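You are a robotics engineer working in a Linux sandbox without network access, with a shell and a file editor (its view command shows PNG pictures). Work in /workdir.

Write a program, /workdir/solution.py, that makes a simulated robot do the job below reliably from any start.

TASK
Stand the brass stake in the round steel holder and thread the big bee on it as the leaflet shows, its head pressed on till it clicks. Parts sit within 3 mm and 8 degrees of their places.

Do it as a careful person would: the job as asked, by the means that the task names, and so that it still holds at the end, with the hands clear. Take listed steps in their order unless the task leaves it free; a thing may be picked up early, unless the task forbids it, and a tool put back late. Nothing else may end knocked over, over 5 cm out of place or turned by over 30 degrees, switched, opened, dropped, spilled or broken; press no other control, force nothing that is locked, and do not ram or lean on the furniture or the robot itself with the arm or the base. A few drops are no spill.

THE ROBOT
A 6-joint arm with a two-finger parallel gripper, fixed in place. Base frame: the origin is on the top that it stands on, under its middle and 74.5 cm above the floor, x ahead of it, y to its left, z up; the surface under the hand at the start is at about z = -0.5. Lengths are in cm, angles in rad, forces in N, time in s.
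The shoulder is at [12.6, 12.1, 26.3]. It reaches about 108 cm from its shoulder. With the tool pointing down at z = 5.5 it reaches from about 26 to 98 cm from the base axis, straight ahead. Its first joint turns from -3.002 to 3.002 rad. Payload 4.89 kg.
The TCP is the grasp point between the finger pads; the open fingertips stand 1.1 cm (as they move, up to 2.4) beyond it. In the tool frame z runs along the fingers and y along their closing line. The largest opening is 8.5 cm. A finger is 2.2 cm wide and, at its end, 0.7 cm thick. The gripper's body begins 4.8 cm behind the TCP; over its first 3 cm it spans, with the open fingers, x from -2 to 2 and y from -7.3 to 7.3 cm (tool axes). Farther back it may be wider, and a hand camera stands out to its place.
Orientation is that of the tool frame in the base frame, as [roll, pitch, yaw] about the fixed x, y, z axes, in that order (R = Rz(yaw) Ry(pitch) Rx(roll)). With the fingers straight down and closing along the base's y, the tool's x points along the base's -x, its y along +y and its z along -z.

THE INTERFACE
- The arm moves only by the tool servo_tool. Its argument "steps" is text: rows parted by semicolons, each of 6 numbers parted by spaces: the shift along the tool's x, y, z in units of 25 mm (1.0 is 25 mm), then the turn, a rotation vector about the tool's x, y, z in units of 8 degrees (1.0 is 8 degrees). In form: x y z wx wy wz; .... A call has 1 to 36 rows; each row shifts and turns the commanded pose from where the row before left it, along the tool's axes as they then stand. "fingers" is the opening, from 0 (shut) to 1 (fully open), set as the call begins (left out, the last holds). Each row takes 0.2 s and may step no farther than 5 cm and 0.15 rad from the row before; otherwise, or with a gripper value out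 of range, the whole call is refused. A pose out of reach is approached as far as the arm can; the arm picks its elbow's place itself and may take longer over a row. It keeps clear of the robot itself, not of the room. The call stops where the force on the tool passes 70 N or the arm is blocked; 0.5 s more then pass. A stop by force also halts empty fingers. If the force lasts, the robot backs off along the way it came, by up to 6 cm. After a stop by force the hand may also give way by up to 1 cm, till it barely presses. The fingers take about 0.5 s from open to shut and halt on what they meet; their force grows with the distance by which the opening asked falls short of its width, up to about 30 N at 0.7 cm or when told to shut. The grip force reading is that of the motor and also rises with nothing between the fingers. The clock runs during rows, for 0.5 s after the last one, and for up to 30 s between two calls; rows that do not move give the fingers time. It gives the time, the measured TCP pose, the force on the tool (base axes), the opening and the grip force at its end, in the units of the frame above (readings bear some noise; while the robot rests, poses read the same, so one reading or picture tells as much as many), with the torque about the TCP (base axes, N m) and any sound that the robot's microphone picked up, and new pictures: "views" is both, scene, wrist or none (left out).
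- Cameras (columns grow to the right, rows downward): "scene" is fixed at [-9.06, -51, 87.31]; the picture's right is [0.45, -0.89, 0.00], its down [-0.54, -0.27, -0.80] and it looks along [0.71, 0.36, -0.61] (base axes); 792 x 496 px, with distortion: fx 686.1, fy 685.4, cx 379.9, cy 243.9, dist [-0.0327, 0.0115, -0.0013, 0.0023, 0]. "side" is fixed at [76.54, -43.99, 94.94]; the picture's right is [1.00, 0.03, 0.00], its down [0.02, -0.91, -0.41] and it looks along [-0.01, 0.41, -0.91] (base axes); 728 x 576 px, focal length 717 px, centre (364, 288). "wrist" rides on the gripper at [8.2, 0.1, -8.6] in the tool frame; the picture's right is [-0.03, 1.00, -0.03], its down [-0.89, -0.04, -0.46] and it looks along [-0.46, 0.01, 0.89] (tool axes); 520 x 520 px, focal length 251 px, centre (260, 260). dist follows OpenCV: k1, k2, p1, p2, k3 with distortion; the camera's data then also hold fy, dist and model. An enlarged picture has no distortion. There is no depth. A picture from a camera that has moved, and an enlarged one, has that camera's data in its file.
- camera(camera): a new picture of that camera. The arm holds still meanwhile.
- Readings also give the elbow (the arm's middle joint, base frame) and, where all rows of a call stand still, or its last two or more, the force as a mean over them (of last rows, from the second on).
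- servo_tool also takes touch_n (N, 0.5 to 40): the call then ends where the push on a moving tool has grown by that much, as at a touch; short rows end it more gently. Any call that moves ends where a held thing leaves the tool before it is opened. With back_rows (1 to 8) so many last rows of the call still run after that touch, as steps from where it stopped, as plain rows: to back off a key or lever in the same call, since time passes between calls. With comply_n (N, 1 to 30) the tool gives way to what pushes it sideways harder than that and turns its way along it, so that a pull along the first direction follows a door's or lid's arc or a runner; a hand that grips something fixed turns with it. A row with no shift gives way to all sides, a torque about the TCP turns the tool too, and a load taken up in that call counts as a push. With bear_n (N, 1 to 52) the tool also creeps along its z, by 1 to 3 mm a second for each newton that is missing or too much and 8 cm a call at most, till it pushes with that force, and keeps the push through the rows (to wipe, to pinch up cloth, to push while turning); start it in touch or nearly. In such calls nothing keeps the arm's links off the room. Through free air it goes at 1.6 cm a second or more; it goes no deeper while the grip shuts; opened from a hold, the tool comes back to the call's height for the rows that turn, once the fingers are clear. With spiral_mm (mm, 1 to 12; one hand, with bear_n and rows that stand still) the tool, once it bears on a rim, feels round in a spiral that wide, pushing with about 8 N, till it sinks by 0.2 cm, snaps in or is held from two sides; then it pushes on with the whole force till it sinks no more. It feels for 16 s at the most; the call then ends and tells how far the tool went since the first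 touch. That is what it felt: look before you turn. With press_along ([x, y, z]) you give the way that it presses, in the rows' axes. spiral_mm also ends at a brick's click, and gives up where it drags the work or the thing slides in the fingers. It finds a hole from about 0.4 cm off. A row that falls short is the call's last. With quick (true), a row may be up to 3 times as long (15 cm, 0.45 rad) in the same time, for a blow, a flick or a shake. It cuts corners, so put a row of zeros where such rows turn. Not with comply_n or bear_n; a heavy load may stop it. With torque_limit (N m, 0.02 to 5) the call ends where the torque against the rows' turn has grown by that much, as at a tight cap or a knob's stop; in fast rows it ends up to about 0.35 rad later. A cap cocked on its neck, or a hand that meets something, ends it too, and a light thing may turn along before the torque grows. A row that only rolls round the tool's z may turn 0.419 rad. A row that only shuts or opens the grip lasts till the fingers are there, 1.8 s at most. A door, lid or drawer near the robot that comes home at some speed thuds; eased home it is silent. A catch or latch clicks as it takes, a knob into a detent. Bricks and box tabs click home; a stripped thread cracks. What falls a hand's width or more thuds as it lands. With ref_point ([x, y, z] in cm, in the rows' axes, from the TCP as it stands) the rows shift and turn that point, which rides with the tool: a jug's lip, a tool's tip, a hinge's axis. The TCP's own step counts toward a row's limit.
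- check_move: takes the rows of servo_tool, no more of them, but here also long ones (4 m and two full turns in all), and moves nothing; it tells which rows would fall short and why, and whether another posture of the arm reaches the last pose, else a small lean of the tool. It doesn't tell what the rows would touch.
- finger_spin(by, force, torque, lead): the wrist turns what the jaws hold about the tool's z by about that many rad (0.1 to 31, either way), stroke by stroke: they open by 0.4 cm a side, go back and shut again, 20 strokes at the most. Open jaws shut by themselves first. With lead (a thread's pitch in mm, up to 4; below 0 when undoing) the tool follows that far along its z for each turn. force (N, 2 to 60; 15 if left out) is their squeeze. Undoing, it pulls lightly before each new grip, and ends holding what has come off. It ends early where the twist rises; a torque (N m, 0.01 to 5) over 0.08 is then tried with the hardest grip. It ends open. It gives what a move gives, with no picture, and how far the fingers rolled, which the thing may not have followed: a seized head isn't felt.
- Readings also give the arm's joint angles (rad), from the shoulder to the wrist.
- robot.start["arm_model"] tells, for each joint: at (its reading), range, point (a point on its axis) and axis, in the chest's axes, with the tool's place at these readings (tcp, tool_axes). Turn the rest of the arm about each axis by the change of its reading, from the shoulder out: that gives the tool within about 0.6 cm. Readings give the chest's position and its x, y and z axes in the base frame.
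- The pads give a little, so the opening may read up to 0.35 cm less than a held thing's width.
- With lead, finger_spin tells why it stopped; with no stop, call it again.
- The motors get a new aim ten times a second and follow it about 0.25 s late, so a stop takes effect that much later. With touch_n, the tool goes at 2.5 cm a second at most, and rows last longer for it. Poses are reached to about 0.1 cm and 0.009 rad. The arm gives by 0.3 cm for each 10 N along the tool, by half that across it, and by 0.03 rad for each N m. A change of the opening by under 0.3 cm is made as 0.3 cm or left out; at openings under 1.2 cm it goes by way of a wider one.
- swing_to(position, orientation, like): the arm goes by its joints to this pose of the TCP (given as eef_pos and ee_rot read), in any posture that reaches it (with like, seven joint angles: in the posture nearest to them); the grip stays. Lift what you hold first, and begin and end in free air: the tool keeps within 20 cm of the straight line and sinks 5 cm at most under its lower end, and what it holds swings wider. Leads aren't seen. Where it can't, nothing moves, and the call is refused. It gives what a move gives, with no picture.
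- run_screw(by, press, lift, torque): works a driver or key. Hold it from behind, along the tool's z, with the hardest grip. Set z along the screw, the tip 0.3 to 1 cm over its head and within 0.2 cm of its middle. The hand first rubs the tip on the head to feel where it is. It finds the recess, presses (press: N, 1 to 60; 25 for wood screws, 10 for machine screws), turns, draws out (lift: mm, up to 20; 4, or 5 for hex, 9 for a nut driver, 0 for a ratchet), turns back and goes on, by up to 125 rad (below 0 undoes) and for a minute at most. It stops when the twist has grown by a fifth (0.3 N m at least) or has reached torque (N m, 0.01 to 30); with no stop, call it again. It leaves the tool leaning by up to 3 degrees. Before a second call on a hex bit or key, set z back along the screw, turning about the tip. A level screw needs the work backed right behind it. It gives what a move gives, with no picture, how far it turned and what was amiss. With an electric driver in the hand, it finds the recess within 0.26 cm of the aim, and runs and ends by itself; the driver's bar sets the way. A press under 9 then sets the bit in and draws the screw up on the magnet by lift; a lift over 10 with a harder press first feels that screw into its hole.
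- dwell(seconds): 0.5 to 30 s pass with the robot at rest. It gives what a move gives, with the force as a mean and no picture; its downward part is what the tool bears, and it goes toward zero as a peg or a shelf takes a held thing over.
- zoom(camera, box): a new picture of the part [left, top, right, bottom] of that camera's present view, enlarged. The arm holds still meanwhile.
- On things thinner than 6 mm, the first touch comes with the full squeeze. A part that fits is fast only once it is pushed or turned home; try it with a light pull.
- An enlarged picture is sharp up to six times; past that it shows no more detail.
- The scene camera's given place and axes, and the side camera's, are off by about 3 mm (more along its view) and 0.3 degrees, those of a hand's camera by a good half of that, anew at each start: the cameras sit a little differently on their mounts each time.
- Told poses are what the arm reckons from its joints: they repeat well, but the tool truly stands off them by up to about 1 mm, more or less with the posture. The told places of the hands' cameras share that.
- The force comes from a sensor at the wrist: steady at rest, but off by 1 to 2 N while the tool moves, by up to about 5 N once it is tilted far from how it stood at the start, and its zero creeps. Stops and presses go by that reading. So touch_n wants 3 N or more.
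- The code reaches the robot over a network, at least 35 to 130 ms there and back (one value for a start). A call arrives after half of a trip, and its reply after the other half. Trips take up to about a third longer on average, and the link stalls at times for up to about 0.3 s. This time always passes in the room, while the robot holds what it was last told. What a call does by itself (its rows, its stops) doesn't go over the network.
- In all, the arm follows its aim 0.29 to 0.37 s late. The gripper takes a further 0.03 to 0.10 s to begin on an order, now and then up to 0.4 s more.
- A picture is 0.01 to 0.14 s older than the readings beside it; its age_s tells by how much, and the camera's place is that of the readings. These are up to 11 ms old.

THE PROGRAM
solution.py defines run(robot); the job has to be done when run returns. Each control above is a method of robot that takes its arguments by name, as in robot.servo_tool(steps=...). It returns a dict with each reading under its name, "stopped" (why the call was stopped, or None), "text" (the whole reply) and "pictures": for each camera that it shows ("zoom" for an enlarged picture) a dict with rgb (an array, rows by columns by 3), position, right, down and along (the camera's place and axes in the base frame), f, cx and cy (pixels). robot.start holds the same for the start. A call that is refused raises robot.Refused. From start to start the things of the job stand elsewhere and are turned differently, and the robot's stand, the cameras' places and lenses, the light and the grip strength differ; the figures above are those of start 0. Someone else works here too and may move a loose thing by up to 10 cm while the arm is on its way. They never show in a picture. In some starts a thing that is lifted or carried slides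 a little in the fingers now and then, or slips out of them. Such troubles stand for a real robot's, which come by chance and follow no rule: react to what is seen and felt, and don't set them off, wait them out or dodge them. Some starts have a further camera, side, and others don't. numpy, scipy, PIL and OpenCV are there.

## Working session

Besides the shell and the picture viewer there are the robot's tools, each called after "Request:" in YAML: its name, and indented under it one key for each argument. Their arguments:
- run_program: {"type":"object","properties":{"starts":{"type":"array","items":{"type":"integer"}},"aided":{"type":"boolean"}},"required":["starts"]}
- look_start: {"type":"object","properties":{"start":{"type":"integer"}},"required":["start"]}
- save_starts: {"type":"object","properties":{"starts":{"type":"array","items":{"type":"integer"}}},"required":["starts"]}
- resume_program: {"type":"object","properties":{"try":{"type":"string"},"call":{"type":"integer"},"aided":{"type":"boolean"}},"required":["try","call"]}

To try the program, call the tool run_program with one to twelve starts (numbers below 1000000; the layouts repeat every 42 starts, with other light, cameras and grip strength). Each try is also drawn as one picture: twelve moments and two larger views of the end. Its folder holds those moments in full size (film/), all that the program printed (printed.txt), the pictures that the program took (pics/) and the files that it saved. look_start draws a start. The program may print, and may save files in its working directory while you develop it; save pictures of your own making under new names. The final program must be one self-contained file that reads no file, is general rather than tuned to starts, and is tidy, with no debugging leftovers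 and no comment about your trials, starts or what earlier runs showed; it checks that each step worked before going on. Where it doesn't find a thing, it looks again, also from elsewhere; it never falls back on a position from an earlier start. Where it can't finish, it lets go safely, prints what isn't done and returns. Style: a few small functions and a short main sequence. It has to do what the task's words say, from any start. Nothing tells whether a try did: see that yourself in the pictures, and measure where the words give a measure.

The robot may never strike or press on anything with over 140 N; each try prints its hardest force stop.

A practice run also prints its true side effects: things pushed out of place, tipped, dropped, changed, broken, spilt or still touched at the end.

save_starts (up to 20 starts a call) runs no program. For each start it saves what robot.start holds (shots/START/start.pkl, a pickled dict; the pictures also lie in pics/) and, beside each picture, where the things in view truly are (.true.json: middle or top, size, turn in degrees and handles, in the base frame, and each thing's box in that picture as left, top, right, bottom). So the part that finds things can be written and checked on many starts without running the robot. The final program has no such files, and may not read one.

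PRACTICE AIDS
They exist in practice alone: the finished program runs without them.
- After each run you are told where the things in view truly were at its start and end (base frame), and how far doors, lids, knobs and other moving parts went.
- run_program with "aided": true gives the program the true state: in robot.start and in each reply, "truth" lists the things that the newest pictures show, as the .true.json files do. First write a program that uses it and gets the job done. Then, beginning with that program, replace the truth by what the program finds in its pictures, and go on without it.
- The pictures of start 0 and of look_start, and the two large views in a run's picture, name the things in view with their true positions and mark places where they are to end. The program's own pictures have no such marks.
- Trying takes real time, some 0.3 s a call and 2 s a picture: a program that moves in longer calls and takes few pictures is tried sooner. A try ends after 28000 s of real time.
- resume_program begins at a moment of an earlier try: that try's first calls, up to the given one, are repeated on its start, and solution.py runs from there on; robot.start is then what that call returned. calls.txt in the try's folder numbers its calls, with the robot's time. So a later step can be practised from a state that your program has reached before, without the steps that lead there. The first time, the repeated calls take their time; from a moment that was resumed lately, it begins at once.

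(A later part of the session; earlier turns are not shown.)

```bash
cd /workdir; ls; wc -l src/*.py; cat src/40_arm.py src/50_bench.py
```

```text
__pycache__
my
pics
runs
shots
solution.py
src
start0
   82 src/10_geom.py
  115 src/20_shapes.py
   70 src/25_kinds.py
   94 src/30_match.py
  190 src/40_arm.py
  122 src/45_finding.py
  210 src/50_bench.py
  114 src/60_plan.py
  332 src/70_steps.py
 1329 total
# ---------------------------------------------------------------- the arm

SHOULDER = np.array([6.0, 0.0, 26.3])
TRAVEL_HEIGHT = 31.0
GIVE = 0.03  # of the arm, per newton
MOST_SWING = 1.87  # of the first joint, before the upper arm meets the mast of its stand


def posture(tool):
    """For tool poses: points along the wrist and forearm, the reach to spare and the last joint's angle."""
    x, z = tool[..., :3, 0], tool[..., :3, 2]
    wrist = tool[..., :3, 3] - 24.2 * z
    out = (wrist - SHOULDER) * [1, 1, 0]
    sine = 13.4 / norm(out, axis=-1, keepdims=True)
    left = unit(out) * sine + np.cross(UP, unit(out)) * np.sqrt(abs(1 - sine ** 2))
    back = unit(np.cross(left, z))
    forearm = wrist + 10 * back - 13.4 * left
    inward = (SHOULDER - forearm) / 81.7
    stretch = norm(inward, axis=-1)
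    to_elbow = inward + np.cross(left, unit(inward)) * np.sqrt(np.maximum(1 - stretch ** 2, 0))[..., None]
    points = [wrist + 10 * back] + [forearm + d * to_elbow for d in (0, 9, 18)]
    roll = np.arctan2((np.cross(back, x) * z).sum(-1), (back * x).sum(-1))
    return np.stack(points, -2), 81.7 * (1 - stretch), roll


def swing(tool):
    """The first joint's angle for tool poses."""
    return bearing((posture(tool)[0][..., 1, :] - SHOULDER).T)


def within_reach(tool, spare):
    """Tool poses moved clear of the mast, and drawn in toward the shoulder until this much reach is left."""
    tool = tool.copy()
    excess = (swing(tool) - np.clip(swing(tool), -MOST_SWING, MOST_SWING))[..., None]
    tool[..., :3, 3] -= excess * np.cross(UP, tool[..., :3, 3] - SHOULDER)
    lack = np.maximum(spare - posture(tool)[1], 0)[..., None]
    tool[..., :2, 3] -= 1.1 * lack * unit(tool[..., :2, 3] - SHOULDER[:2])
    return tool


def way_up(tool):
    """Poses from above a tool pose to the travelling height."""
    rise = np.zeros_like(tool)
    rise[..., 2, 3] = np.maximum(TRAVEL_HEIGHT - tool[..., 2, 3], 0)
    return [within_reach(tool + share * rise, 0.3 + 2 * share ** 2) for share in (0.15, 0.4, 0.7, 1)]


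def path(start, goal, step):
    """Poses along a straight line, rolling the hand the way round that its last joint allows."""
    axis = np.cross(start[:3, 2], goal[:3, 2])
    tilt = np.arctan2(norm(axis), start[:3, 2] @ goal[:3, 2])
    roll = posture(goal)[2] - posture(start)[2]
    roll += wrap(bearing((pose(turn=tilt * unit(axis)) @ start)[:3, :3].T @ goal[:3, 0]) - roll)
    way = goal[:3, 3] - start[:3, 3]
    count = int(max(norm(way) / step, np.hypot(tilt, roll) / 0.14)) + 1
    return [nudged(start, t * np.r_[way, tilt * unit(axis)]) @ pose(turn=t * roll * UP)
            for t in np.arange(1, count + 1) / count]


class Arm:
    """Moves the tool and takes pictures with the hand's camera."""

    def __init__(self, robot):
        self.robot = robot
        self.clicked = self.leaning = False
        self.unloaded = 0.0
        self.note(robot.start)
        self.view = robot.camera(camera="wrist")["pictures"]["wrist"]
        self.view_tool = self.goal = self.tool
        self.camera_error = np.zeros(3)
        self.held = None  # the thing in the fingers, with its pose in the tool frame
        self.taken_from = None

    def note(self, reply):
        self.reply = reply
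        self.tool = pose(reply["eef_pos"], Rotation.from_euler("xyz", reply["ee_rot"]).as_rotvec())
        self.width, self.push = reply["grip_width"], reply["wrist_force"][2] - self.unloaded
        self.hindrance = "the arm cannot get there" if "out of reach" in reply["text"] else reply["stopped"]
        leant, self.leaning = self.leaning, "leant on" in reply["text"]
        if self.leaning and not leant:
            self.hindrance = "the arm touched something"
        self.clicked |= any(sound in str(reply.get("heard")) for sound in ("snap", "click"))

    def tare(self):
        """Count the upward push on the tool, and listen for a click, from now on."""
        self.unloaded, self.push, self.clicked = self.unloaded + self.push, 0.0, False

    def move(self, *goals, step=4.0, **options):
        """Go through the poses; False if a touch, a force or the end of its reach stopped the arm."""
        poses, self.goal = [self.tool], goals[-1]
        for goal in goals:
            poses += path(poses[-1], goal, step)
        steps = [inv(a) @ b for a, b in zip(poses, poses[1:] + poses[-1:])]
        rows = [np.r_[s[:3, 3] / 2.5, Rotation.from_matrix(s[:3, :3]).as_rotvec(degrees=True) / 8] for s in steps]
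        for first in range(0, len(rows), 36):
            text = ";".join(" ".join(f"{v:.5f}" for v in row) for row in rows[first:first + 36])
            self.note(self.robot.servo_tool(steps=text, **options))
            if self.held and self.width < self.held.kind.radius:
                raise Trouble(f"the {self.release().kind.name} slipped out of the fingers")
            if self.hindrance:
                return False
        return True

    def go(self, *goals, **options):
        if not self.move(*goals, **options):
            raise Trouble(self.hindrance)

    def travel(self, goal, **options):
        self.go(*way_up(self.tool))
        self.go(*way_up(goal)[::-1], within_reach(goal, 0.3), **options)

    def swing_round(self, direction):
        """Rise, then turn about the shoulder till the hand is in this direction."""
        self.move(shifted(self.tool, max(TRAVEL_HEIGHT - self.tool[2, 3], 0) * UP))
        out = shifted(self.tool, -SHOULDER)
        self.move(*(pose(SHOULDER, turn * UP) @ out for turn in np.linspace(0, direction - bearing(out[:3, 3]), 12)))

    def grip(self, opening):
        self.move(self.tool, fingers=float(np.clip(opening / 8.5, 0, 1)))

    def release(self):
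        thing, self.held = self.held.carried_by(self.tool), None
        self.grip(max(self.width, 2 * thing.kind.radius) + 1.5)
        return thing

    def holding(self, place):
        """The tool pose that has the held thing at this place."""
        return place @ inv(self.held.frame)

    def look(self, points, margin):
        """A picture enlarged to show the points and a margin round them."""
        points = apply(self.view_tool @ inv(self.tool), np.atleast_2d(points))
        pixels, size = project(self.view, points), len(self.view["rgb"])
        pad = margin * self.view["f"] / abs((points - self.view["position"]) @ self.view["along"])[:, None]
        low, high = (pixels - pad).min(0), (pixels + pad).max(0)
        half = int(np.clip((high - low).max() / 2, size / 12 + 1, size / 2))
        centre = np.clip((low + high) / 2, half, size - half).astype(int)
        pic = self.robot.zoom(camera="wrist", box=np.r_[centre - half, centre + half].tolist())["pictures"]["zoom"]
        pic = dict(pic, position=pic["position"] - self.tool[:3, :3] @ self.camera_error)
        return dict(pic, fingers=finger_mask(pic, self.tool, self.width))

    def look_past_held(self, points, margin):
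        pic = self.look(points, margin)
        if self.held:
            frame = self.tool @ self.held.frame
            outline = apply(frame, self.held.kind.shape(apply(inv(frame), pic["position"]))[:, :3])
            blank_out(pic["fingers"], project(pic, outline))
        return pic

    def calibrate(self):
        """Find how the camera sits on its bracket from where it sees the open fingers."""
        if self.camera_error.any():
            return
        self.grip(8.5)
        pics = [self.look(apply(self.tool, (0, y, -0.4)), 2.8) for y in (4.6, -4.6)]
        pics = [dict(pic, fingers=0 * pic["fingers"]) for pic in pics]
        guesses = [self.tool @ pose(d * np.array([-0.68, 0, 0.73])) for d in np.arange(-0.8, 0.9, 0.2)]
        modes = freedom((0.8, 0.8, 0.5), axes=self.tool @ pose(turn=(0, -0.75, 0)))
        seen, quality = match(pics, pads_shape(8.5), guesses, modes, tries=len(guesses))
        if quality > 0.5:
            self.camera_error = (inv(self.tool) @ seen)[:3, 3]


def robot_balls(tools, opening):
    """Per tool pose, balls that enclose the hand and forearm; the eight at the fingers' ends come first."""
    y, z = opening / 2, fingertip(opening)
    finger = [(x, y + 0.35, z - back, radius) for x in (0.6, -0.6) for back, radius in ((0.5, 0.55), (2, 0.65))]
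    finger += [(0, y + 1.6, z - 4.8, 1.6), (0, 4 + 0.3 * y, -6.5, 2.1)]
    body = [(0, 0, -7, 3), (0, 0, -11, 4.2), (0, 0, -16, 4.5), (0, 0, -21, 5), (0, 0, -26, 6),
            (8, 0, -8.8, 3.2), (5.5, 0, -12, 2.6)]
    hand = np.array([(x, side * y, z, r) for x, y, z, r in finger for side in (1, -1)] + body)
    points = hand[:, :3] @ tools[:, :3, :3].transpose(0, 2, 1) + tools[:, None, :3, 3]
    radii = np.r_[hand[:, 3], 6.5, 6.5, 5, 5]
    return np.dstack([np.concatenate([points, posture(tools)[0]], 1), np.tile(radii, (len(tools), 1))])


def blank_out(mask, pixels):
    cv2.fillConvexPoly(mask, cv2.convexHull(pixels.astype(np.int32)), 1)


def finger_mask(pic, tool, opening):
    """Where the fingers hide the view."""
    mask = np.zeros(pic["rgb"].shape[:2], np.uint8)
    for side, (thick, near, far) in itertools.product((1, -1), ((0.75, -0.05, 3.8), (2.4, 3.0, 6.0))):
        corners = [(x, side * (opening / 2 + y), fingertip(opening) - z)
                   for x in (-1.15, 1.15) for y in (-0.03, thick) for z in (near, far)]
        blank_out(mask, project(pic, apply(tool, corners)))
    return mask


# ---------------------------------------------------------------- the table

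CELL, MAP_REACH = 0.25, 135.0
MAP = np.moveaxis(np.mgrid[-MAP_REACH:MAP_REACH:CELL, -MAP_REACH:MAP_REACH:CELL, 0:1], 0, -1)[:, :, 0]


def table_bearing(table):
    """The direction in which the table stretches away from the arm."""
    out = MAP[table > 0] - SHOULDER * [1, 1, 0]
    out = out[abs(norm(out, axis=1) - 70) < 18]
    return bearing(np.median(unit(out), axis=0))


def patches(table, solid, smallest, share):
    """Middles and radii of the small patches of a map that have this share of table round them, largest first."""
    depth = cv2.GaussianBlur(CELL * cv2.distanceTransform(solid, cv2.DIST_L2, 5), (0, 0), 1)
    peaks = (depth == cv2.dilate(depth, np.ones((9, 9)))) & (depth > smallest) & (depth < 5)
    found = sorted(zip(MAP[peaks], depth[peaks]), key=lambda patch: -patch[1])
    return [(spot, size) for spot, size in found if share_round(table, spot, 1.3 * size + 0.8) > share]


def islands(table, thorough):
    """The patches that the table surrounds; if thorough, also those that touch something larger."""
    solid = cv2.morphologyEx(1 - table, cv2.MORPH_CLOSE, np.ones((3, 3)))
    bumps = cv2.morphologyEx(solid, cv2.MORPH_TOPHAT, cv2.getStructuringElement(cv2.MORPH_ELLIPSE, (19, 19)))
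    found = patches(table, solid, 0.45, 0.55)
    return found + [bump for bump in patches(table, bumps, 0.5, 0.35)
                    if thorough and all(norm(bump[0] - spot) > 1 for spot, _ in found)]


def share_round(table, spot, radius):
    return map_value(table, spot + circle(0, radius)).mean()


def map_value(layer, points):
    cells = np.moveaxis(points[..., :2] + MAP_REACH, -1, 0) / CELL
    return ndimage.map_coordinates(layer, cells, order=0, mode="nearest")


def signed_distance(free):
    free = np.uint8(free)
    return CELL * (cv2.distanceTransform(free, cv2.DIST_L2, 5) - cv2.distanceTransform(1 - free, cv2.DIST_L2, 5))


def without_inlets(room):
    """A map of distances in which the narrow gaps beside large things, such as the leaflets, are closed."""
    to_large_things = signed_distance(room > -6) - 6
    return np.minimum(room, signed_distance(to_large_things > 13) + 13)


class Bench:
    """What is known of the table: its height, the things on it and the room between them."""

    def __init__(self, arm):
        self.arm = arm
        self.height, self.height_doubt = -0.5, 0.4
        self.bearing = 0.0
        self.things = []
        self.stake = None  # once it stands in the holder
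        self.parts = []  # on the stake, with their poses in its frame
        self.mishaps = []  # tool poses at which something went wrong with the present part
        self.bare = self.room = self.headroom = self.tone = None
        self.variations = itertools.cycle([(0, 0), (-7, -5), (3, 3)])

    def bee(self):
        return [self.stake] + [part.carried_by(self.stake.frame) for part in self.parts] if self.stake else []

    def socket(self):
        """The stake's frame, as it stands or is to stand in the holder."""
        return self.stake.frame if self.stake else socket_of(self.find(HOLDER))

    def loose(self):
        return [thing for thing in self.things if thing.kind is not STAKE]

    def in_the_end(self):
        """Balls round what will be in the way once the bee stands, wherever its wings point."""
        stake = Thing(STAKE, self.socket())
        return balls_of(self.loose() + [stake] + [Thing(WINGS, f) for f in spun(shifted(stake.frame, 12.8 * UP), 6)])

    def from_above(self, pic, mask, level=0.0):
        return sample(mask, project(pic, MAP + (self.height + level) * UP))

    def face_table(self):
        scene = self.arm.robot.camera(camera="scene")["pictures"]["scene"]
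        self.bearing = table_bearing(self.from_above(scene, ground_masks(scene)[0]))
        self.arm.swing_round(self.bearing)

    def survey(self, sought=None):
        """Look over the table from a few places, other ones each time."""
        self.things, bare, free = [], 0, 0
        more, aside = next(self.variations)
        for ahead, left, farthest in ((52, 0, 62), (70, -3, 80), (84, -8, 115), (84, 6, 115)):
            place = apply(pose((SHOULDER[0], 0, TRAVEL_HEIGHT), self.bearing * UP), (ahead + more, left + aside, 0))
            self.arm.travel(hand_pose(place, self.bearing + np.pi, -0.15), fingers=1.0)
            self.arm.calibrate()
            pic = self.arm.look(place, 100)
            table, floor = ground_masks(pic)
            bare, free = bare | self.from_above(pic, table), free | self.from_above(pic, table | floor)
            self.tone = table_tone(tones(pic))
            self.identify(self.from_above(pic, table, 1.0), ahead + more - 12, farthest, sought)
        self.bare, self.room = self.distances(bare), self.distances(free)
        self.headroom = without_inlets(self.room)

    def distances(self, area):
        """A map of the distance to the border of an area, in which known things count as part of it."""
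        for x, y, _, radius in balls_of(self.things + self.bee()):
            area[np.hypot(MAP[..., 0] - x, MAP[..., 1] - y) < radius + 1] = 1
        return signed_distance(cv2.morphologyEx(area, cv2.MORPH_CLOSE, np.ones((5, 5))))

    def identify(self, table, nearest, farthest, sought):
        for spot, size in islands(table, sought is not None):
            balls = balls_of(self.things)
            known = (cdist([spot[:2]], balls[:, :2]) < balls[:, 3]).any()
            if known or not nearest < norm((spot - SHOULDER)[:2]) < farthest:
                continue
            spot = spot + self.height * UP
            pic = self.arm.look(spot + UP, 9)
            thing = recognise(pic, spot, size, self.tone, sought, self.height_doubt)
            doubt = thing and 0.9 - share_round(table, thing.frame[:3, 3], thing.kind.radius + 1.2)
            if thing and thing.quality > min(doubt, 0.7):
                self.things.append(thing)
                if thing.kind in (REST, HOLDER) and not self.stake:
                    self.things += stake_standing_in(pic, thing)
                elif thing.kind is HOLDER and 2.5 < norm((thing.frame - self.stake.frame)[:2, 3]) < 12:
                    self.stake.frame[:2, 3] = thing.frame[:2, 3]

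    def known(self, kind):
        return sorted((thing for thing in self.things if thing.kind is kind), key=lambda thing: -thing.quality)

    def search(self, *kinds):
        for _ in range(3):
            if not all(map(self.known, kinds)):
                self.survey(next(kind for kind in kinds if not self.known(kind)))

    def find(self, kind):
        self.search(kind)
        if not self.known(kind):
            raise Stuck(f"the {kind.name} is not to be found")
        return self.known(kind)[0]

    def free_spots(self):
        """A few roomy spots of the table within easy reach, the best first."""
        spots, balls = MAP[::6, ::6].reshape(-1, 3), np.r_[balls_of(self.things), self.in_the_end()]
        gaps = np.c_[map_value(self.bare, spots), cdist(spots[:, :2], balls[:, :2]) - balls[:, 3]].min(1)
        merit = np.minimum(gaps, 7) - 0.2 * np.maximum(abs(norm((spots - SHOULDER)[:, :2], axis=1) - 70) - 12, 0)
        for _ in range(4):
            best = merit.argmax()
            if gaps[best] > 3:
                yield spots[best]
            merit[norm(spots - spots[best], axis=1) < 8] = -np.inf

    def free_places(self, thing):
        """Poses in which a thing could rest as it does now, at the free spots."""
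        balls, here = balls_of(self.things + self.bee()), thing.grip_point() * [1, 1, 0]
        places = [place for spot in self.free_spots() for place in pose(spot) @ YAWS[::6] @ shifted(thing.frame, -here)]
        return [place for place in places if self.gaps(balls_of([Thing(thing.kind, place)]), balls).min() > 0.3]

    def gaps(self, balls, others):
        """The gap between each ball and what stands on the table."""
        points, radii = balls[..., :3], balls[..., 3]
        above = points[..., 2] - radii - self.height
        # What was not recognised counts as 3 cm high and as rising inward like a leaflet's face.
        slope = np.where(above > 3, above / 2 + 0.4 * radii, 0)
        unknown, inlet = (map_value(layer, points) + slope for layer in (self.room, self.headroom))
        # The fingers may enter an inlet freely, the hand if it must, and the arm not at all.
        inlet = np.maximum(inlet, np.select([above < 3, above < 10], [np.inf, radii + 0.1], -np.inf))
        known = (cdist(points.reshape(-1, 3), others[:, :3]) - others[:, 3]).min(1, initial=99)
        return np.min([unknown, inlet, known.reshape(above.shape)], axis=0) - radii

    def clearance(self, tools, opening, others):
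        """Per tool pose, the robot's least gap to the table and its things; far from the fingers it counts less."""
        balls = robot_balls(tools, opening)
        gaps = self.gaps(balls, others)
        gaps[:, 8:] = np.minimum(gaps[:, 8:], balls[:, 8:, 2] - balls[:, 8:, 3] - self.height)
        return (gaps / np.clip(norm(balls[..., :3] - tools[:, None, :3, 3], axis=-1) / 12, 1, 3)).min(1)

    def stereo(self, start, back, aside, points):
        """Two pictures of some points, taken past the fingers beside a tool pose, on either side if there is room."""
        arm, pics = self.arm, []
        sides = np.outer((aside, 0.75 * aside, 0.5 * aside, aside + 5), (1, -1)).ravel()
        aways = [np.maximum(start[:3, :3] @ (-back, side, -1.5), (-99, -99, 1)) for side in sides]
        views = within_reach(np.array([shifted(start, away) for away in aways]), 0.4)
        sides = (inv(start) @ views)[:, 1, 3] / aside
        merit = np.minimum(self.clearance(views, arm.width, balls_of(self.things)), 0.5)
        merit -= np.maximum(0.1 * (1 - abs(sides)), 0.03 * (abs(sides) - 1))
        for _ in range(2):
            best = merit.argmax()
            merit[abs(sides - sides[best]) < 0.55] -= 10
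            arm.move(views[best])
            pics.append(arm.look_past_held(points, 2.6))
        return pics

    def look_again(self, thing):
        """Measure a thing's pose from close by; a bead may prove to lie another way up."""
        kind, balls = thing.kind, balls_of([thing])
        pic = self.arm.look(balls[:, :3], balls[:, 3].max() + 1.3)
        seen = locate(pic, kind, [thing.frame], (1, 1, 0.1 * (kind is HOLDER)))
        for tilt in kind.rests if kind in (TAIL, YELLOW, BLACK, BARREL) else ():
            spot = thing.frame[:3, 3] - thing.rest_height() * UP
            other = locate(pic, kind, resting_poses(kind, tilt, spot), (1, 1, 0))
            seen = other if other.quality > seen.quality + 0.1 else seen
        if seen.quality < 0.35:
            raise Trouble(f"the {kind.name} is no longer where it was seen")
        thing.frame = seen.frame

    def settle(self):
        for thing in self.things:
            thing.frame[2, 3] = self.height + thing.rest_height()
```

```bash
cd /workdir; cat src/60_plan.py src/70_steps.py
```

```text
# ---------------------------------------------------------------- choosing grasps

LEANS = np.radians([-60, -50, -40, -30, -20, -10, 0, 10, 20, 25, 30, 35, 40, 45, 50, 55, 60])
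TURNS = np.radians(np.arange(0, 360, 10))


def skew(thing, turn):
    """How far from square the fingers meet a thing when they come from this side."""
    return round(abs(wrap(2 * turn)) / 2, 3) if thing.lies() or thing.kind is WINGS else 0.0


def opening_for(kind, askew=False):
    return min(2 * kind.radius + (5 if askew else 1.1 if kind is WINGS else 1.5), 8.5)


def grasp_pose(thing, turn, lean):
    """Tool pose that takes a thing from a side, with the pads' lower corners just above its underside."""
    kind, frame, centre = thing.kind, thing.frame, thing.grip_point()
    if thing.is_planted():
        return shifted(frame, centre - frame[:3, 3]) @ hand_pose((0, 0, 0), turn, lean)
    sin, cos = np.sin(abs(lean) + 1e-6), np.cos(lean)
    spare = 0.4 if kind is HEAD and not thing.lies() else 0.13  # the head may creep up while it is pressed on
    height = thing.rest_height() + centre[2] - frame[2, 3] - spare
    ahead = min(height * (cos / sin - sin / cos) / 2, (1.1 - height * sin) / cos)
    if thing.lies() and kind is not STAKE and sin > 0.45:
        ahead = max(ahead, 2.2 * cos - kind.rests[0] + 0.1)  # once it is upright, the pads must not reach below it
    across, depth = ahead * cos + height * sin - 1.1, height * cos - ahead * sin
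    facing = bearing(frame[:3, 2 if thing.lies() else 0])
    return (hand_pose(centre, facing + turn, lean)
            @ pose((-np.sign(lean) * across, 0, depth - fingertip(2 * kind.radius))))


def rating(bench, tools, opening, others):
    """How good tool poses are to work at and to rise from; minus infinity where they will not do."""
    _, spare, roll = posture(tools)
    lean = np.arccos(np.clip(-tools[:, 2, 2], -1, 1))
    score = 0.5 * np.minimum(spare - 2.5, 0) - lean ** 2 + 0.5 * np.minimum(tools[:, 2, 0], 0) - 0.05 * abs(roll)
    for mishap in bench.mishaps:
        score -= 3 * np.exp(-np.square((tools - mishap) / (0.6, 0.6, 0.6, 6)).sum((1, 2)))
    able = (spare > 0.4) & (abs(roll) < 2.98) & (abs(swing(tools)) < MOST_SWING)
    able &= (lean < 1.2) & (abs(tools[:, 2, 1]) < 0.15)
    gap = np.min([bench.clearance(t, opening, others) for t in [tools[able]] + way_up(tools[able])], axis=0)
    score[able] += np.where(gap > 0, 3 * np.minimum(gap - 1, 0), -np.inf)
    return np.where(able, score, -np.inf)


def is_clear(bench, tools):
    """Whether the hand can pass through these poses with the thing that it holds."""
    others, held = balls_of(bench.things + bench.bee()), balls_of(map(bench.arm.held.carried_by, tools))
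    return (abs(posture(tools)[2]).max() < 3 and bench.clearance(tools, bench.arm.width, others).min() > 0.8
            and bench.gaps(held, others).min() > 0.2 and (held[:, 2] - held[:, 3]).min() > bench.height + 1)


def low_route(bench, goal):
    """Poses that bring the held thing above a tool pose, keeping it low for as long as the way is clear."""
    start = bench.arm.tool
    way = (goal - start)[:3, 3]
    for rise, share in itertools.product((0, 2, 4, 7, 11, 15, 20), (0.8, 0.6, 0.4, 0.2, 0)):
        top, turned_hand = max(rise, way[2] + 2), shifted(goal, way * [share - 1, share - 1, -1])
        corners = [shifted(start, rise * UP), shifted(turned_hand, rise * UP), shifted(turned_hand, top * UP),
                   shifted(goal, (top - way[2]) * UP)]
        tools = within_reach(np.concatenate([path(a, b, 3.0) for a, b in zip(corners, corners[1:])]), 0.35)
        if is_clear(bench, tools):
            return [within_reach(corners[0], 0.35), *tools]
    return way_up(start) + way_up(goal)[::-1]


def seat_level(bench, kind):
    """Where along the stake the next part belongs."""
    if kind in (STAKE, HEAD):
        return TIP if kind is HEAD else 0.0
    return COLLAR_TOP + sum(2 * part.rest_height() for part in bench.parts) + kind.rests[0]


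def seats(bench, kind):
    """The poses in the stake's frame that the next part may have; the head faces the way the wings do."""
    turns = [bearing(part.frame[:3, 0]) for part in bench.parts if part.kind is WINGS and kind is HEAD] or TURNS
    return np.array([pose(seat_level(bench, kind) * UP, turn * UP) for turn in turns])


def plan(bench, thing, early):
    """The way to grasp a thing next, and where to set it down if it cannot go straight to its seat.

    If it is too early to mount it, it will have to get there past the bee that stands by then.
    """
    leans = LEANS[LEANS <= 0] if thing.is_planted() else LEANS  # else the fingers would hide the stake's foot
    kind, ways = thing.kind, list(itertools.product(TURNS, leans))
    grips = inv(thing.frame) @ np.array([grasp_pose(thing, *way) for way in ways])
    skews = np.array([skew(thing, turn) for turn, _ in ways])
    square = np.where(skews > 0, -np.inf, 0)
    now = then = balls_of(bench.things + bench.bee())

    def rated(places, others, askew=False):
        return np.reshape([rating(bench, p @ grips, opening_for(kind, askew), others) for p in places], (-1, len(ways)))

    if kind is STAKE or thing.tilt() < 15:
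        there = square + rated(bench.socket() @ seats(bench, kind), balls_of(bench.loose()))
        stops, then = [None] * len(there), bench.in_the_end() if early else now
    else:
        stops = bench.free_places(Thing(kind, kind.resting(0 if thing.lies() else 87, bench.height * UP)))
        there = square + rated(stops, now)
    scores = there + rated([thing.frame], then)
    if scores.max(initial=-np.inf) < -5 and not thing.is_planted():
        here = np.maximum(square + rated([thing.frame], now), rated([thing.frame], now, askew=True) - 4 * skews)
        here[:, skews > {WINGS: 0.55, HEAD: 1.6}.get(kind, 1.1)] = -np.inf
        handier = bench.free_places(thing)
        onward = (rated(handier, then) + there.max(0, initial=-np.inf)).max(1, keepdims=True)
        stops, scores = stops + handier, np.r_[scores, here + rated(handier, now) + onward - 1]
    if not np.isfinite(scores).any():
        return None, None
    stop, way = np.unravel_index(scores.argmax(), scores.shape)
    return ways[way], stops[stop]


# ---------------------------------------------------------------- checking by sight

PERCH = 0.55  # how far above its seat the head rests on the stake's tip before it is pressed


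def stack_shape(parts):
    """What shows of the stake and the topmost of its parts."""
    if not parts:
        return stake_top_shape
    top = parts[-1]
    shape = placed(hub_shape if top.kind is WINGS else top.kind.shape, top.frame)
    if top.kind is HEAD:
        return shape
    if top.kind is WINGS:  # their brass hub hardly shows against the yellow bead below
        shape = together(shape, placed(turned(FLAT_PROFILE), parts[-2].frame))
    return together(shape, rod_shape(top.frame[2, 3] + top.rest_height(), TIP - 0.3), tip_shape)


def sight_part(pics, stake, part):
    """How well a part shows on the stake; measures which way the wings point."""
    frame, winged = stake.frame @ part.frame, part.kind is WINGS
    wobble = freedom((0.05, 0.05, 0.05), (0.1, 0.1, 0.3 * winged), frame)[::-1]
    guesses = frame @ np.array(spun(np.eye(4), 12 if winged else 1))
    seen, quality = match(pics, wing_ends_shape if winged else part.kind.shape, guesses, wobble, tries=3)
    if winged and quality > 0.3:
        part.frame = pose(part.frame[:3, 3], bearing((inv(stake.frame) @ seen)[:3, 0]) * UP)
    return quality


def sight_stake(bench, stake, parts=()):
    """Measure how the stake stands, and see that the topmost of its parts sits in its place."""
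    shown = [part for part in parts if part.kind is WINGS or part is parts[-1]]
    points = apply(stake.frame, np.r_[[TIP * UP], balls_of(shown)[:, :3] if parts else [COLLAR_TOP * UP]])
    start = bench.arm.tool
    for back, aside in ((2, 5.5), (5, 8)):
        pics = bench.stereo(start, back, aside, points)
        frame, quality = match(pics, stack_shape(parts), [stake.frame], SWAY)
        if quality > 0.3 and abs(frame[2, 3] - stake.rest_height() - bench.height) < 0.4:
            stake.frame = frame
            qualities = [quality] + [sight_part(pics, stake, part) for part in shown]
            if qualities[-1] > 0.3:
                return
    raise Trouble(f"the {parts[-1].kind.name if parts else 'stake'} is not seen in its place")


def sight_perched(bench, head):
    """Measure the stake by a head that is only partly on; gives how far the head has tipped toward a wing."""
    stake, guess = bench.stake.frame, bench.stake.frame @ shifted(head.frame, PERCH * UP)
    pics = bench.stereo(bench.arm.tool, 2, 5.5, guess[:3, 3])
    seen, _ = match(pics, skull_shape, [guess], freedom((1.5, 1.5, 0.3)))
    guesses = [seen @ pose(turn=(0.15 * a, 0.15 * b, 0)) for a in range(-1, 2) for b in range(-2, 3)]
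    seen, quality = match(pics, head_shape, guesses, np.roll(freedom([0.1] * 3, (0.1, 0.1, 0.15)), 3, 0), len(guesses))
    if quality < 0.3 or abs(seen[2, 3] - guess[2, 3]) > 0.9:
        raise Trouble("the head is not seen on the stake")
    axis = unit(apply(seen, -PERCH * UP) - stake[:3, 3])
    bench.stake.frame = nudged(stake, np.r_[0, 0, 0, np.cross(stake[:3, 2], axis)])
    return guess[:3, 0] @ (seen[:3, 2] - axis)


def slides(held):
    """The ways in which a thing may have slid and tipped between the pads."""
    if held.kind is STAKE:
        shifts, tips = -np.arange(-0.6, 3.4, 0.3)[:, None] * held.frame[:3, 2], np.linspace(-0.3, 0.3, 7)
    else:
        shifts, tips = np.arange(-0.6, 0.7, 0.2)[:, None] * UP, [0] if held.kind is HEAD else np.linspace(-0.2, 0.2, 5)
    return [pose(turn=(0, tip, 0)) @ pose(shift) for shift in shifts for tip in tips]


def sight_held(arm):
    """Measure how the held thing sits in the fingers, where it may have slid; False if it isn't seen."""
    kind, pivot = arm.held.kind, arm.tool @ pose(1.5 * UP)
    thing = arm.held.carried_by(arm.tool)
    pics = [arm.look(balls[:, :3], 2.8) for balls in np.array_split(balls_of([thing]), 1 + (kind is STAKE))]
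    shape = placed(kind.shape, inv(pivot) @ thing.frame)
    swivel = 0.25 * (kind in (WINGS, HEAD)) * thing.frame[:3, 2]
    swivel = [np.r_[np.cross(swivel, (pivot - thing.frame)[:3, 3]), swivel]]
    tight = freedom((0.1, 0.1, 0), (0.02, 0.03, 0.02), pivot)[[1, 0, 2, 3, 4]]
    loose = freedom((0.7, 0.1, 0.3), (0.02, 0.06, 0.02), pivot)[[0, 4, 1, 2, 3, 5]]
    in_place = match(pics, shape, [pivot], np.r_[swivel, tight])
    slid = match(pics, shape, pivot @ slides(arm.held), np.r_[loose, swivel], tries=4)
    seen, quality = slid if slid[1] > in_place[1] + 0.12 else in_place
    if quality > 0.35:
        arm.held.frame = inv(arm.tool) @ seen @ inv(pivot) @ thing.frame
    return quality > 0.35


# ---------------------------------------------------------------- steps

def best_pose(bench, opening, *stages):
    """Which choice is best, given for each stage of a step the tool pose of each choice."""
    scores = sum(rating(bench, np.array(tools), opening, balls_of(bench.things)) for tools in stages)
    if not np.isfinite(scores).any():
        raise Trouble("there is no room for the hand")
    return scores.argmax()


def feel_table(bench):
    """Take the table's height from the things on it, then more closely from a light touch."""
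    arm = bench.arm
    spots = list(bench.free_spots())
    bench.height = np.median([thing.frame[2, 3] - thing.rest_height() for thing in bench.things])
    tools = [hand_pose(spot + (bench.height + fingertip(2)) * UP, turn, 0) for spot in spots for turn in TURNS]
    tool = tools[best_pose(bench, 2, tools)]
    arm.travel(shifted(tool, 6 * UP), fingers=2 / 8.5)
    if arm.move(shifted(tool, UP), touch_n=5):
        arm.move(shifted(tool, -UP), step=0.12, touch_n=4)
    felt = arm.tool[2, 3] - fingertip(arm.width)
    if arm.reply["stopped"] and abs(felt - bench.height) < 0.6:
        bench.height, bench.height_doubt = felt, 0.1


def approach(bench, thing, way):
    """Go above a thing and measure it; False if it turns out to need another grasp."""
    planned, tilt, opening = grasp_pose(thing, *way), thing.tilt(), opening_for(thing.kind, skew(thing, way[0]))
    bench.arm.travel(shifted(planned, 5 * UP), fingers=opening / 8.5)
    if thing.is_planted():
        sight_stake(bench, thing)
    else:
        bench.look_again(thing)
    needed = grasp_pose(thing, *way)
    roomy = bench.clearance(needed[None], opening, balls_of(bench.things + bench.bee()))[0] > -0.2
    alike = norm((needed - planned)[:3, :3]) < 0.2 and abs(thing.tilt() - tilt) < 10
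    return roomy and alike and posture(needed)[1] > 0.25


def pick(bench, thing, way):
    """Take hold of a thing from above it, and lift it."""
    arm, kind, goal, askew = bench.arm, thing.kind, grasp_pose(thing, *way), skew(thing, way[0])
    arm.go(shifted(goal, (5 if kind is STAKE else 3.5) * UP))
    arm.move(goal, touch_n=5)
    if norm((arm.tool - goal)[:3, 3]) > 0.25:
        raise Trouble(f"the fingers met something on their way to the {kind.name}")
    arm.grip(0)
    if arm.width < kind.radius or abs(arm.width - 2 * kind.radius) > (2 if askew else 0.3):
        arm.grip(max(opening_for(kind, askew), arm.width + 0.5))
        raise Trouble(f"the fingers missed the {kind.name}")
    off_centre = apply(inv(arm.tool), thing.grip_point()) * [0, 1, 0]
    arm.held, arm.taken_from = thing.carried_by(pose(-off_centre) @ inv(arm.tool)), thing.frame
    arm.go(shifted(arm.tool, 3.5 * (thing.frame[:3, 2] if thing.is_planted() else UP)), step=1.0)
    if thing.is_planted():
        sight_held(arm)


def carry(bench, goal):
    bench.arm.go(*low_route(bench, goal), within_reach(goal, 0.3))


def put_down(bench, place):
    """Set the held thing down and rise from it; gives the thing as it was left."""
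    arm, goal = bench.arm, bench.arm.holding(place)
    hover = (3.5 if arm.held.kind is STAKE else 2) * UP
    carry(bench, shifted(goal, hover))
    sight_held(arm)
    goal = arm.holding(place) if arm.held.kind is STAKE else shifted(goal, (place - goal @ arm.held.frame)[:3, 3])
    arm.go(shifted(goal, hover))
    arm.move(goal, touch_n=4)
    thing = arm.release()
    arm.go(*way_up(arm.tool)[:1], step=1.0)
    return Thing(thing.kind, place)


def fetch(bench, thing, early=False):
    """Get a part into the fingers so that it can be mounted, setting it down on the way if need be.

    If it is too early for that, only stand it where it can be reached when its turn comes.
    """
    bench.settle()
    bench.things.remove(thing)
    for _ in range(6):
        way, stop = plan(bench, thing, early)
        if early and stop is None:
            return bench.things.append(thing)
        if way is None:
            break
        grip = inv(thing.frame) @ grasp_pose(thing, *way)
        if approach(bench, thing, way):
            pick(bench, thing, way)
            if stop is None:
                return None
            # The hand keeps its planned pose, even if the thing proved to be rolled about its own axis.
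            thing = put_down(bench, min(stop @ YAWS, key=lambda place: norm(bench.arm.holding(place) - stop @ grip)))
    raise Trouble(f"no grasp suits the {thing.kind.name}")


def lay_out(bench, kinds):
    """Before the bee is in the way, see that the parts still to come are upright and within reach."""
    for kind in dict.fromkeys(kinds):
        for thing in bench.known(kind)[:kinds.count(kind)]:
            fetch(bench, thing, early=True)


def press(arm, home, axis, rocks=()):
    """Push the head down the axis bit by bit, till it has clicked and bears, or won't go on or slides in the grip."""
    touch, rocks = None, iter(rocks)
    arm.move(home, touch_n=4)
    for _ in range(40):
        left = (arm.tool - home)[:3, 3] @ axis
        level = left + GIVE * arm.push
        touch = level if touch is None or arm.push < 4 else touch
        sliding = arm.held and touch - level > 0.15
        if left < -1.2 or (arm.push > 9 if arm.clicked else arm.push > 45 or sliding):
            break
        if arm.push > 19:
            home = next(rocks, np.eye(4)) @ home
        arm.move(shifted(home, (left - 0.15) * axis))
    clicked = arm.clicked
    for _ in range(3):
        if arm.push > 5:
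            arm.move(shifted(arm.tool, 1.3 * GIVE * arm.push * axis))
    if arm.clicked and not clicked:
        press(arm, home, axis)


def insert(bench, seat):
    """Bring the held part over its seat, lower it in and let it go."""
    arm, kind = bench.arm, bench.arm.held.kind
    entry = HOLE_DEPTH if kind is STAKE else TIP + kind.rests[0] - seat[2, 3]

    def above(height):
        return arm.holding(bench.socket() @ shifted(seat, height * UP))

    carry(bench, above(entry + 1.5))
    for attempt in range(5):
        if bench.stake:
            sight_stake(bench, bench.stake, bench.parts)
        else:
            bench.look_again(bench.find(HOLDER))
        if not sight_held(arm):
            raise Trouble(f"the {kind.name} sits badly in the fingers")
        aside = 0.2 * heading(2.1 * attempt) * (attempt > 1)
        arm.go(above(entry + 1.5), shifted(above(entry + 0.4), aside))
        mouth, clear = above(entry), within_reach(above(entry + 2), 0.15)
        with suppress(Trouble):  # if it slips now, it may well fall into place
            if kind is HEAD:
                arm.tare()
                press(arm, above(0), bench.socket()[:3, 2])
            else:  # no deeper than keeps the stake's tip off the palm
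                arm.move(shifted(above(max(entry - 6, 0.12)), aside), touch_n=4)
        if arm.held and (mouth - arm.tool)[2, 3] > (0.5 if kind is HEAD else 1.2):
            arm.release()
        arm.go(clear)
        if not arm.held:
            return
    raise Trouble(f"the {kind.name} does not go into its place")


def press_from_above(bench, head):
    """Right a head that is only partly on and press on its crown, with its feelers flat between the pads."""
    arm, pitch = bench.arm, sight_perched(bench, head)
    seat = bench.stake.frame @ head.frame
    tipped = seat @ pose(turn=(0, pitch, 0))
    grips = np.array([hand_pose((PERCH + 1.1) * UP, turn, lean) @ pose((0.7 * np.sign(lean), 0, -fingertip(0)))
                      for turn in (0, np.pi) for lean in LEANS])
    grip = grips[best_pose(bench, 1.6, seat @ grips, tipped @ grips)]
    arm.travel(shifted(tipped @ grip, 2.5 * UP), fingers=1.6 / 8.5)
    arm.tare()
    arm.move(tipped @ grip, touch_n=4)
    arm.grip(0)
    arm.move(seat @ grip)
    rocks = [seat @ pose(turn=(0, -np.copysign(0.05, pitch) * n, 0)) @ inv(seat) for n in (1, 1, -3, -1, 5, -3)]
    press(arm, seat @ pose(-PERCH * UP) @ grip, seat[:3, 2], rocks)
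    arm.grip(opening_for(HEAD))
    arm.go(within_reach(shifted(arm.tool, 2 * UP), 0.15))


def confirm(bench, part):
    """See that a part sits in its place, if need be from another side, and count it in."""
    arm, stake = bench.arm, bench.stake or Thing(STAKE, bench.socket())
    parts = [] if part.kind is STAKE else bench.parts + [part]
    bench.mishaps.append(arm.tool)
    try:
        sight_stake(bench, stake, parts)
    except Trouble:
        views = [hand_pose(apply(stake.frame, (TIP + 5) * UP), turn, lean) for turn in TURNS for lean in LEANS]
        arm.travel(views[best_pose(bench, arm.width, views)])
        sight_stake(bench, stake, parts)
    bench.stake, bench.parts = stake, parts


def mount(bench, kind):
    """Fetch the next part, put it in its place and see that it sits there."""
    fetch(bench, bench.find(kind))
    options = seats(bench, kind)
    tools = bench.arm.holding(bench.socket() @ options)
    part = Thing(kind, options[best_pose(bench, opening_for(kind), tools)])
    insert(bench, part.frame)
    for _ in range(3):
        if kind is HEAD and not bench.arm.clicked:
            press_from_above(bench, part)
    confirm(bench, part)
    if kind is HEAD and not bench.arm.clicked:
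        raise Stuck("the head does not click")


def clear_hands(bench):
    if bench.arm.held:
        put_down(bench, bench.arm.taken_from)
    bench.arm.go(*way_up(bench.arm.tool))


def keep_trying(bench, kind, *later):
    """Mount a part; after a mishap, put it back, look over the table again and start anew."""
    bench.mishaps.clear()
    for attempt in range(8):
        try:
            if attempt:
                clear_hands(bench)
                bench.survey(kind)
            if not bench.stake:
                bench.search(kind, *later, HOLDER)
            if attempt or not bench.parts:
                lay_out(bench, later)
            return mount(bench, kind)
        except (Trouble, bench.arm.robot.Refused) as trouble:
            print(f"Setback: {trouble}.")
            bench.mishaps.append(bench.arm.goal)
    raise Stuck(f"the {kind.name} could not be put in its place")


def run(robot):
    bench, to_do = Bench(Arm(robot)), list(LEAFLET_ORDER)
    try:
        bench.face_table()
        bench.survey()
        feel_table(bench)
        while to_do:
            keep_trying(bench, *to_do)
            del to_do[0]
    except (Stuck, Trouble, robot.Refused) as reason:
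        print(f"Not done: {reason}. Not in place: {', '.join(kind.name for kind in to_do)}.")
    with suppress(Trouble, robot.Refused):
        clear_hands(bench)
```

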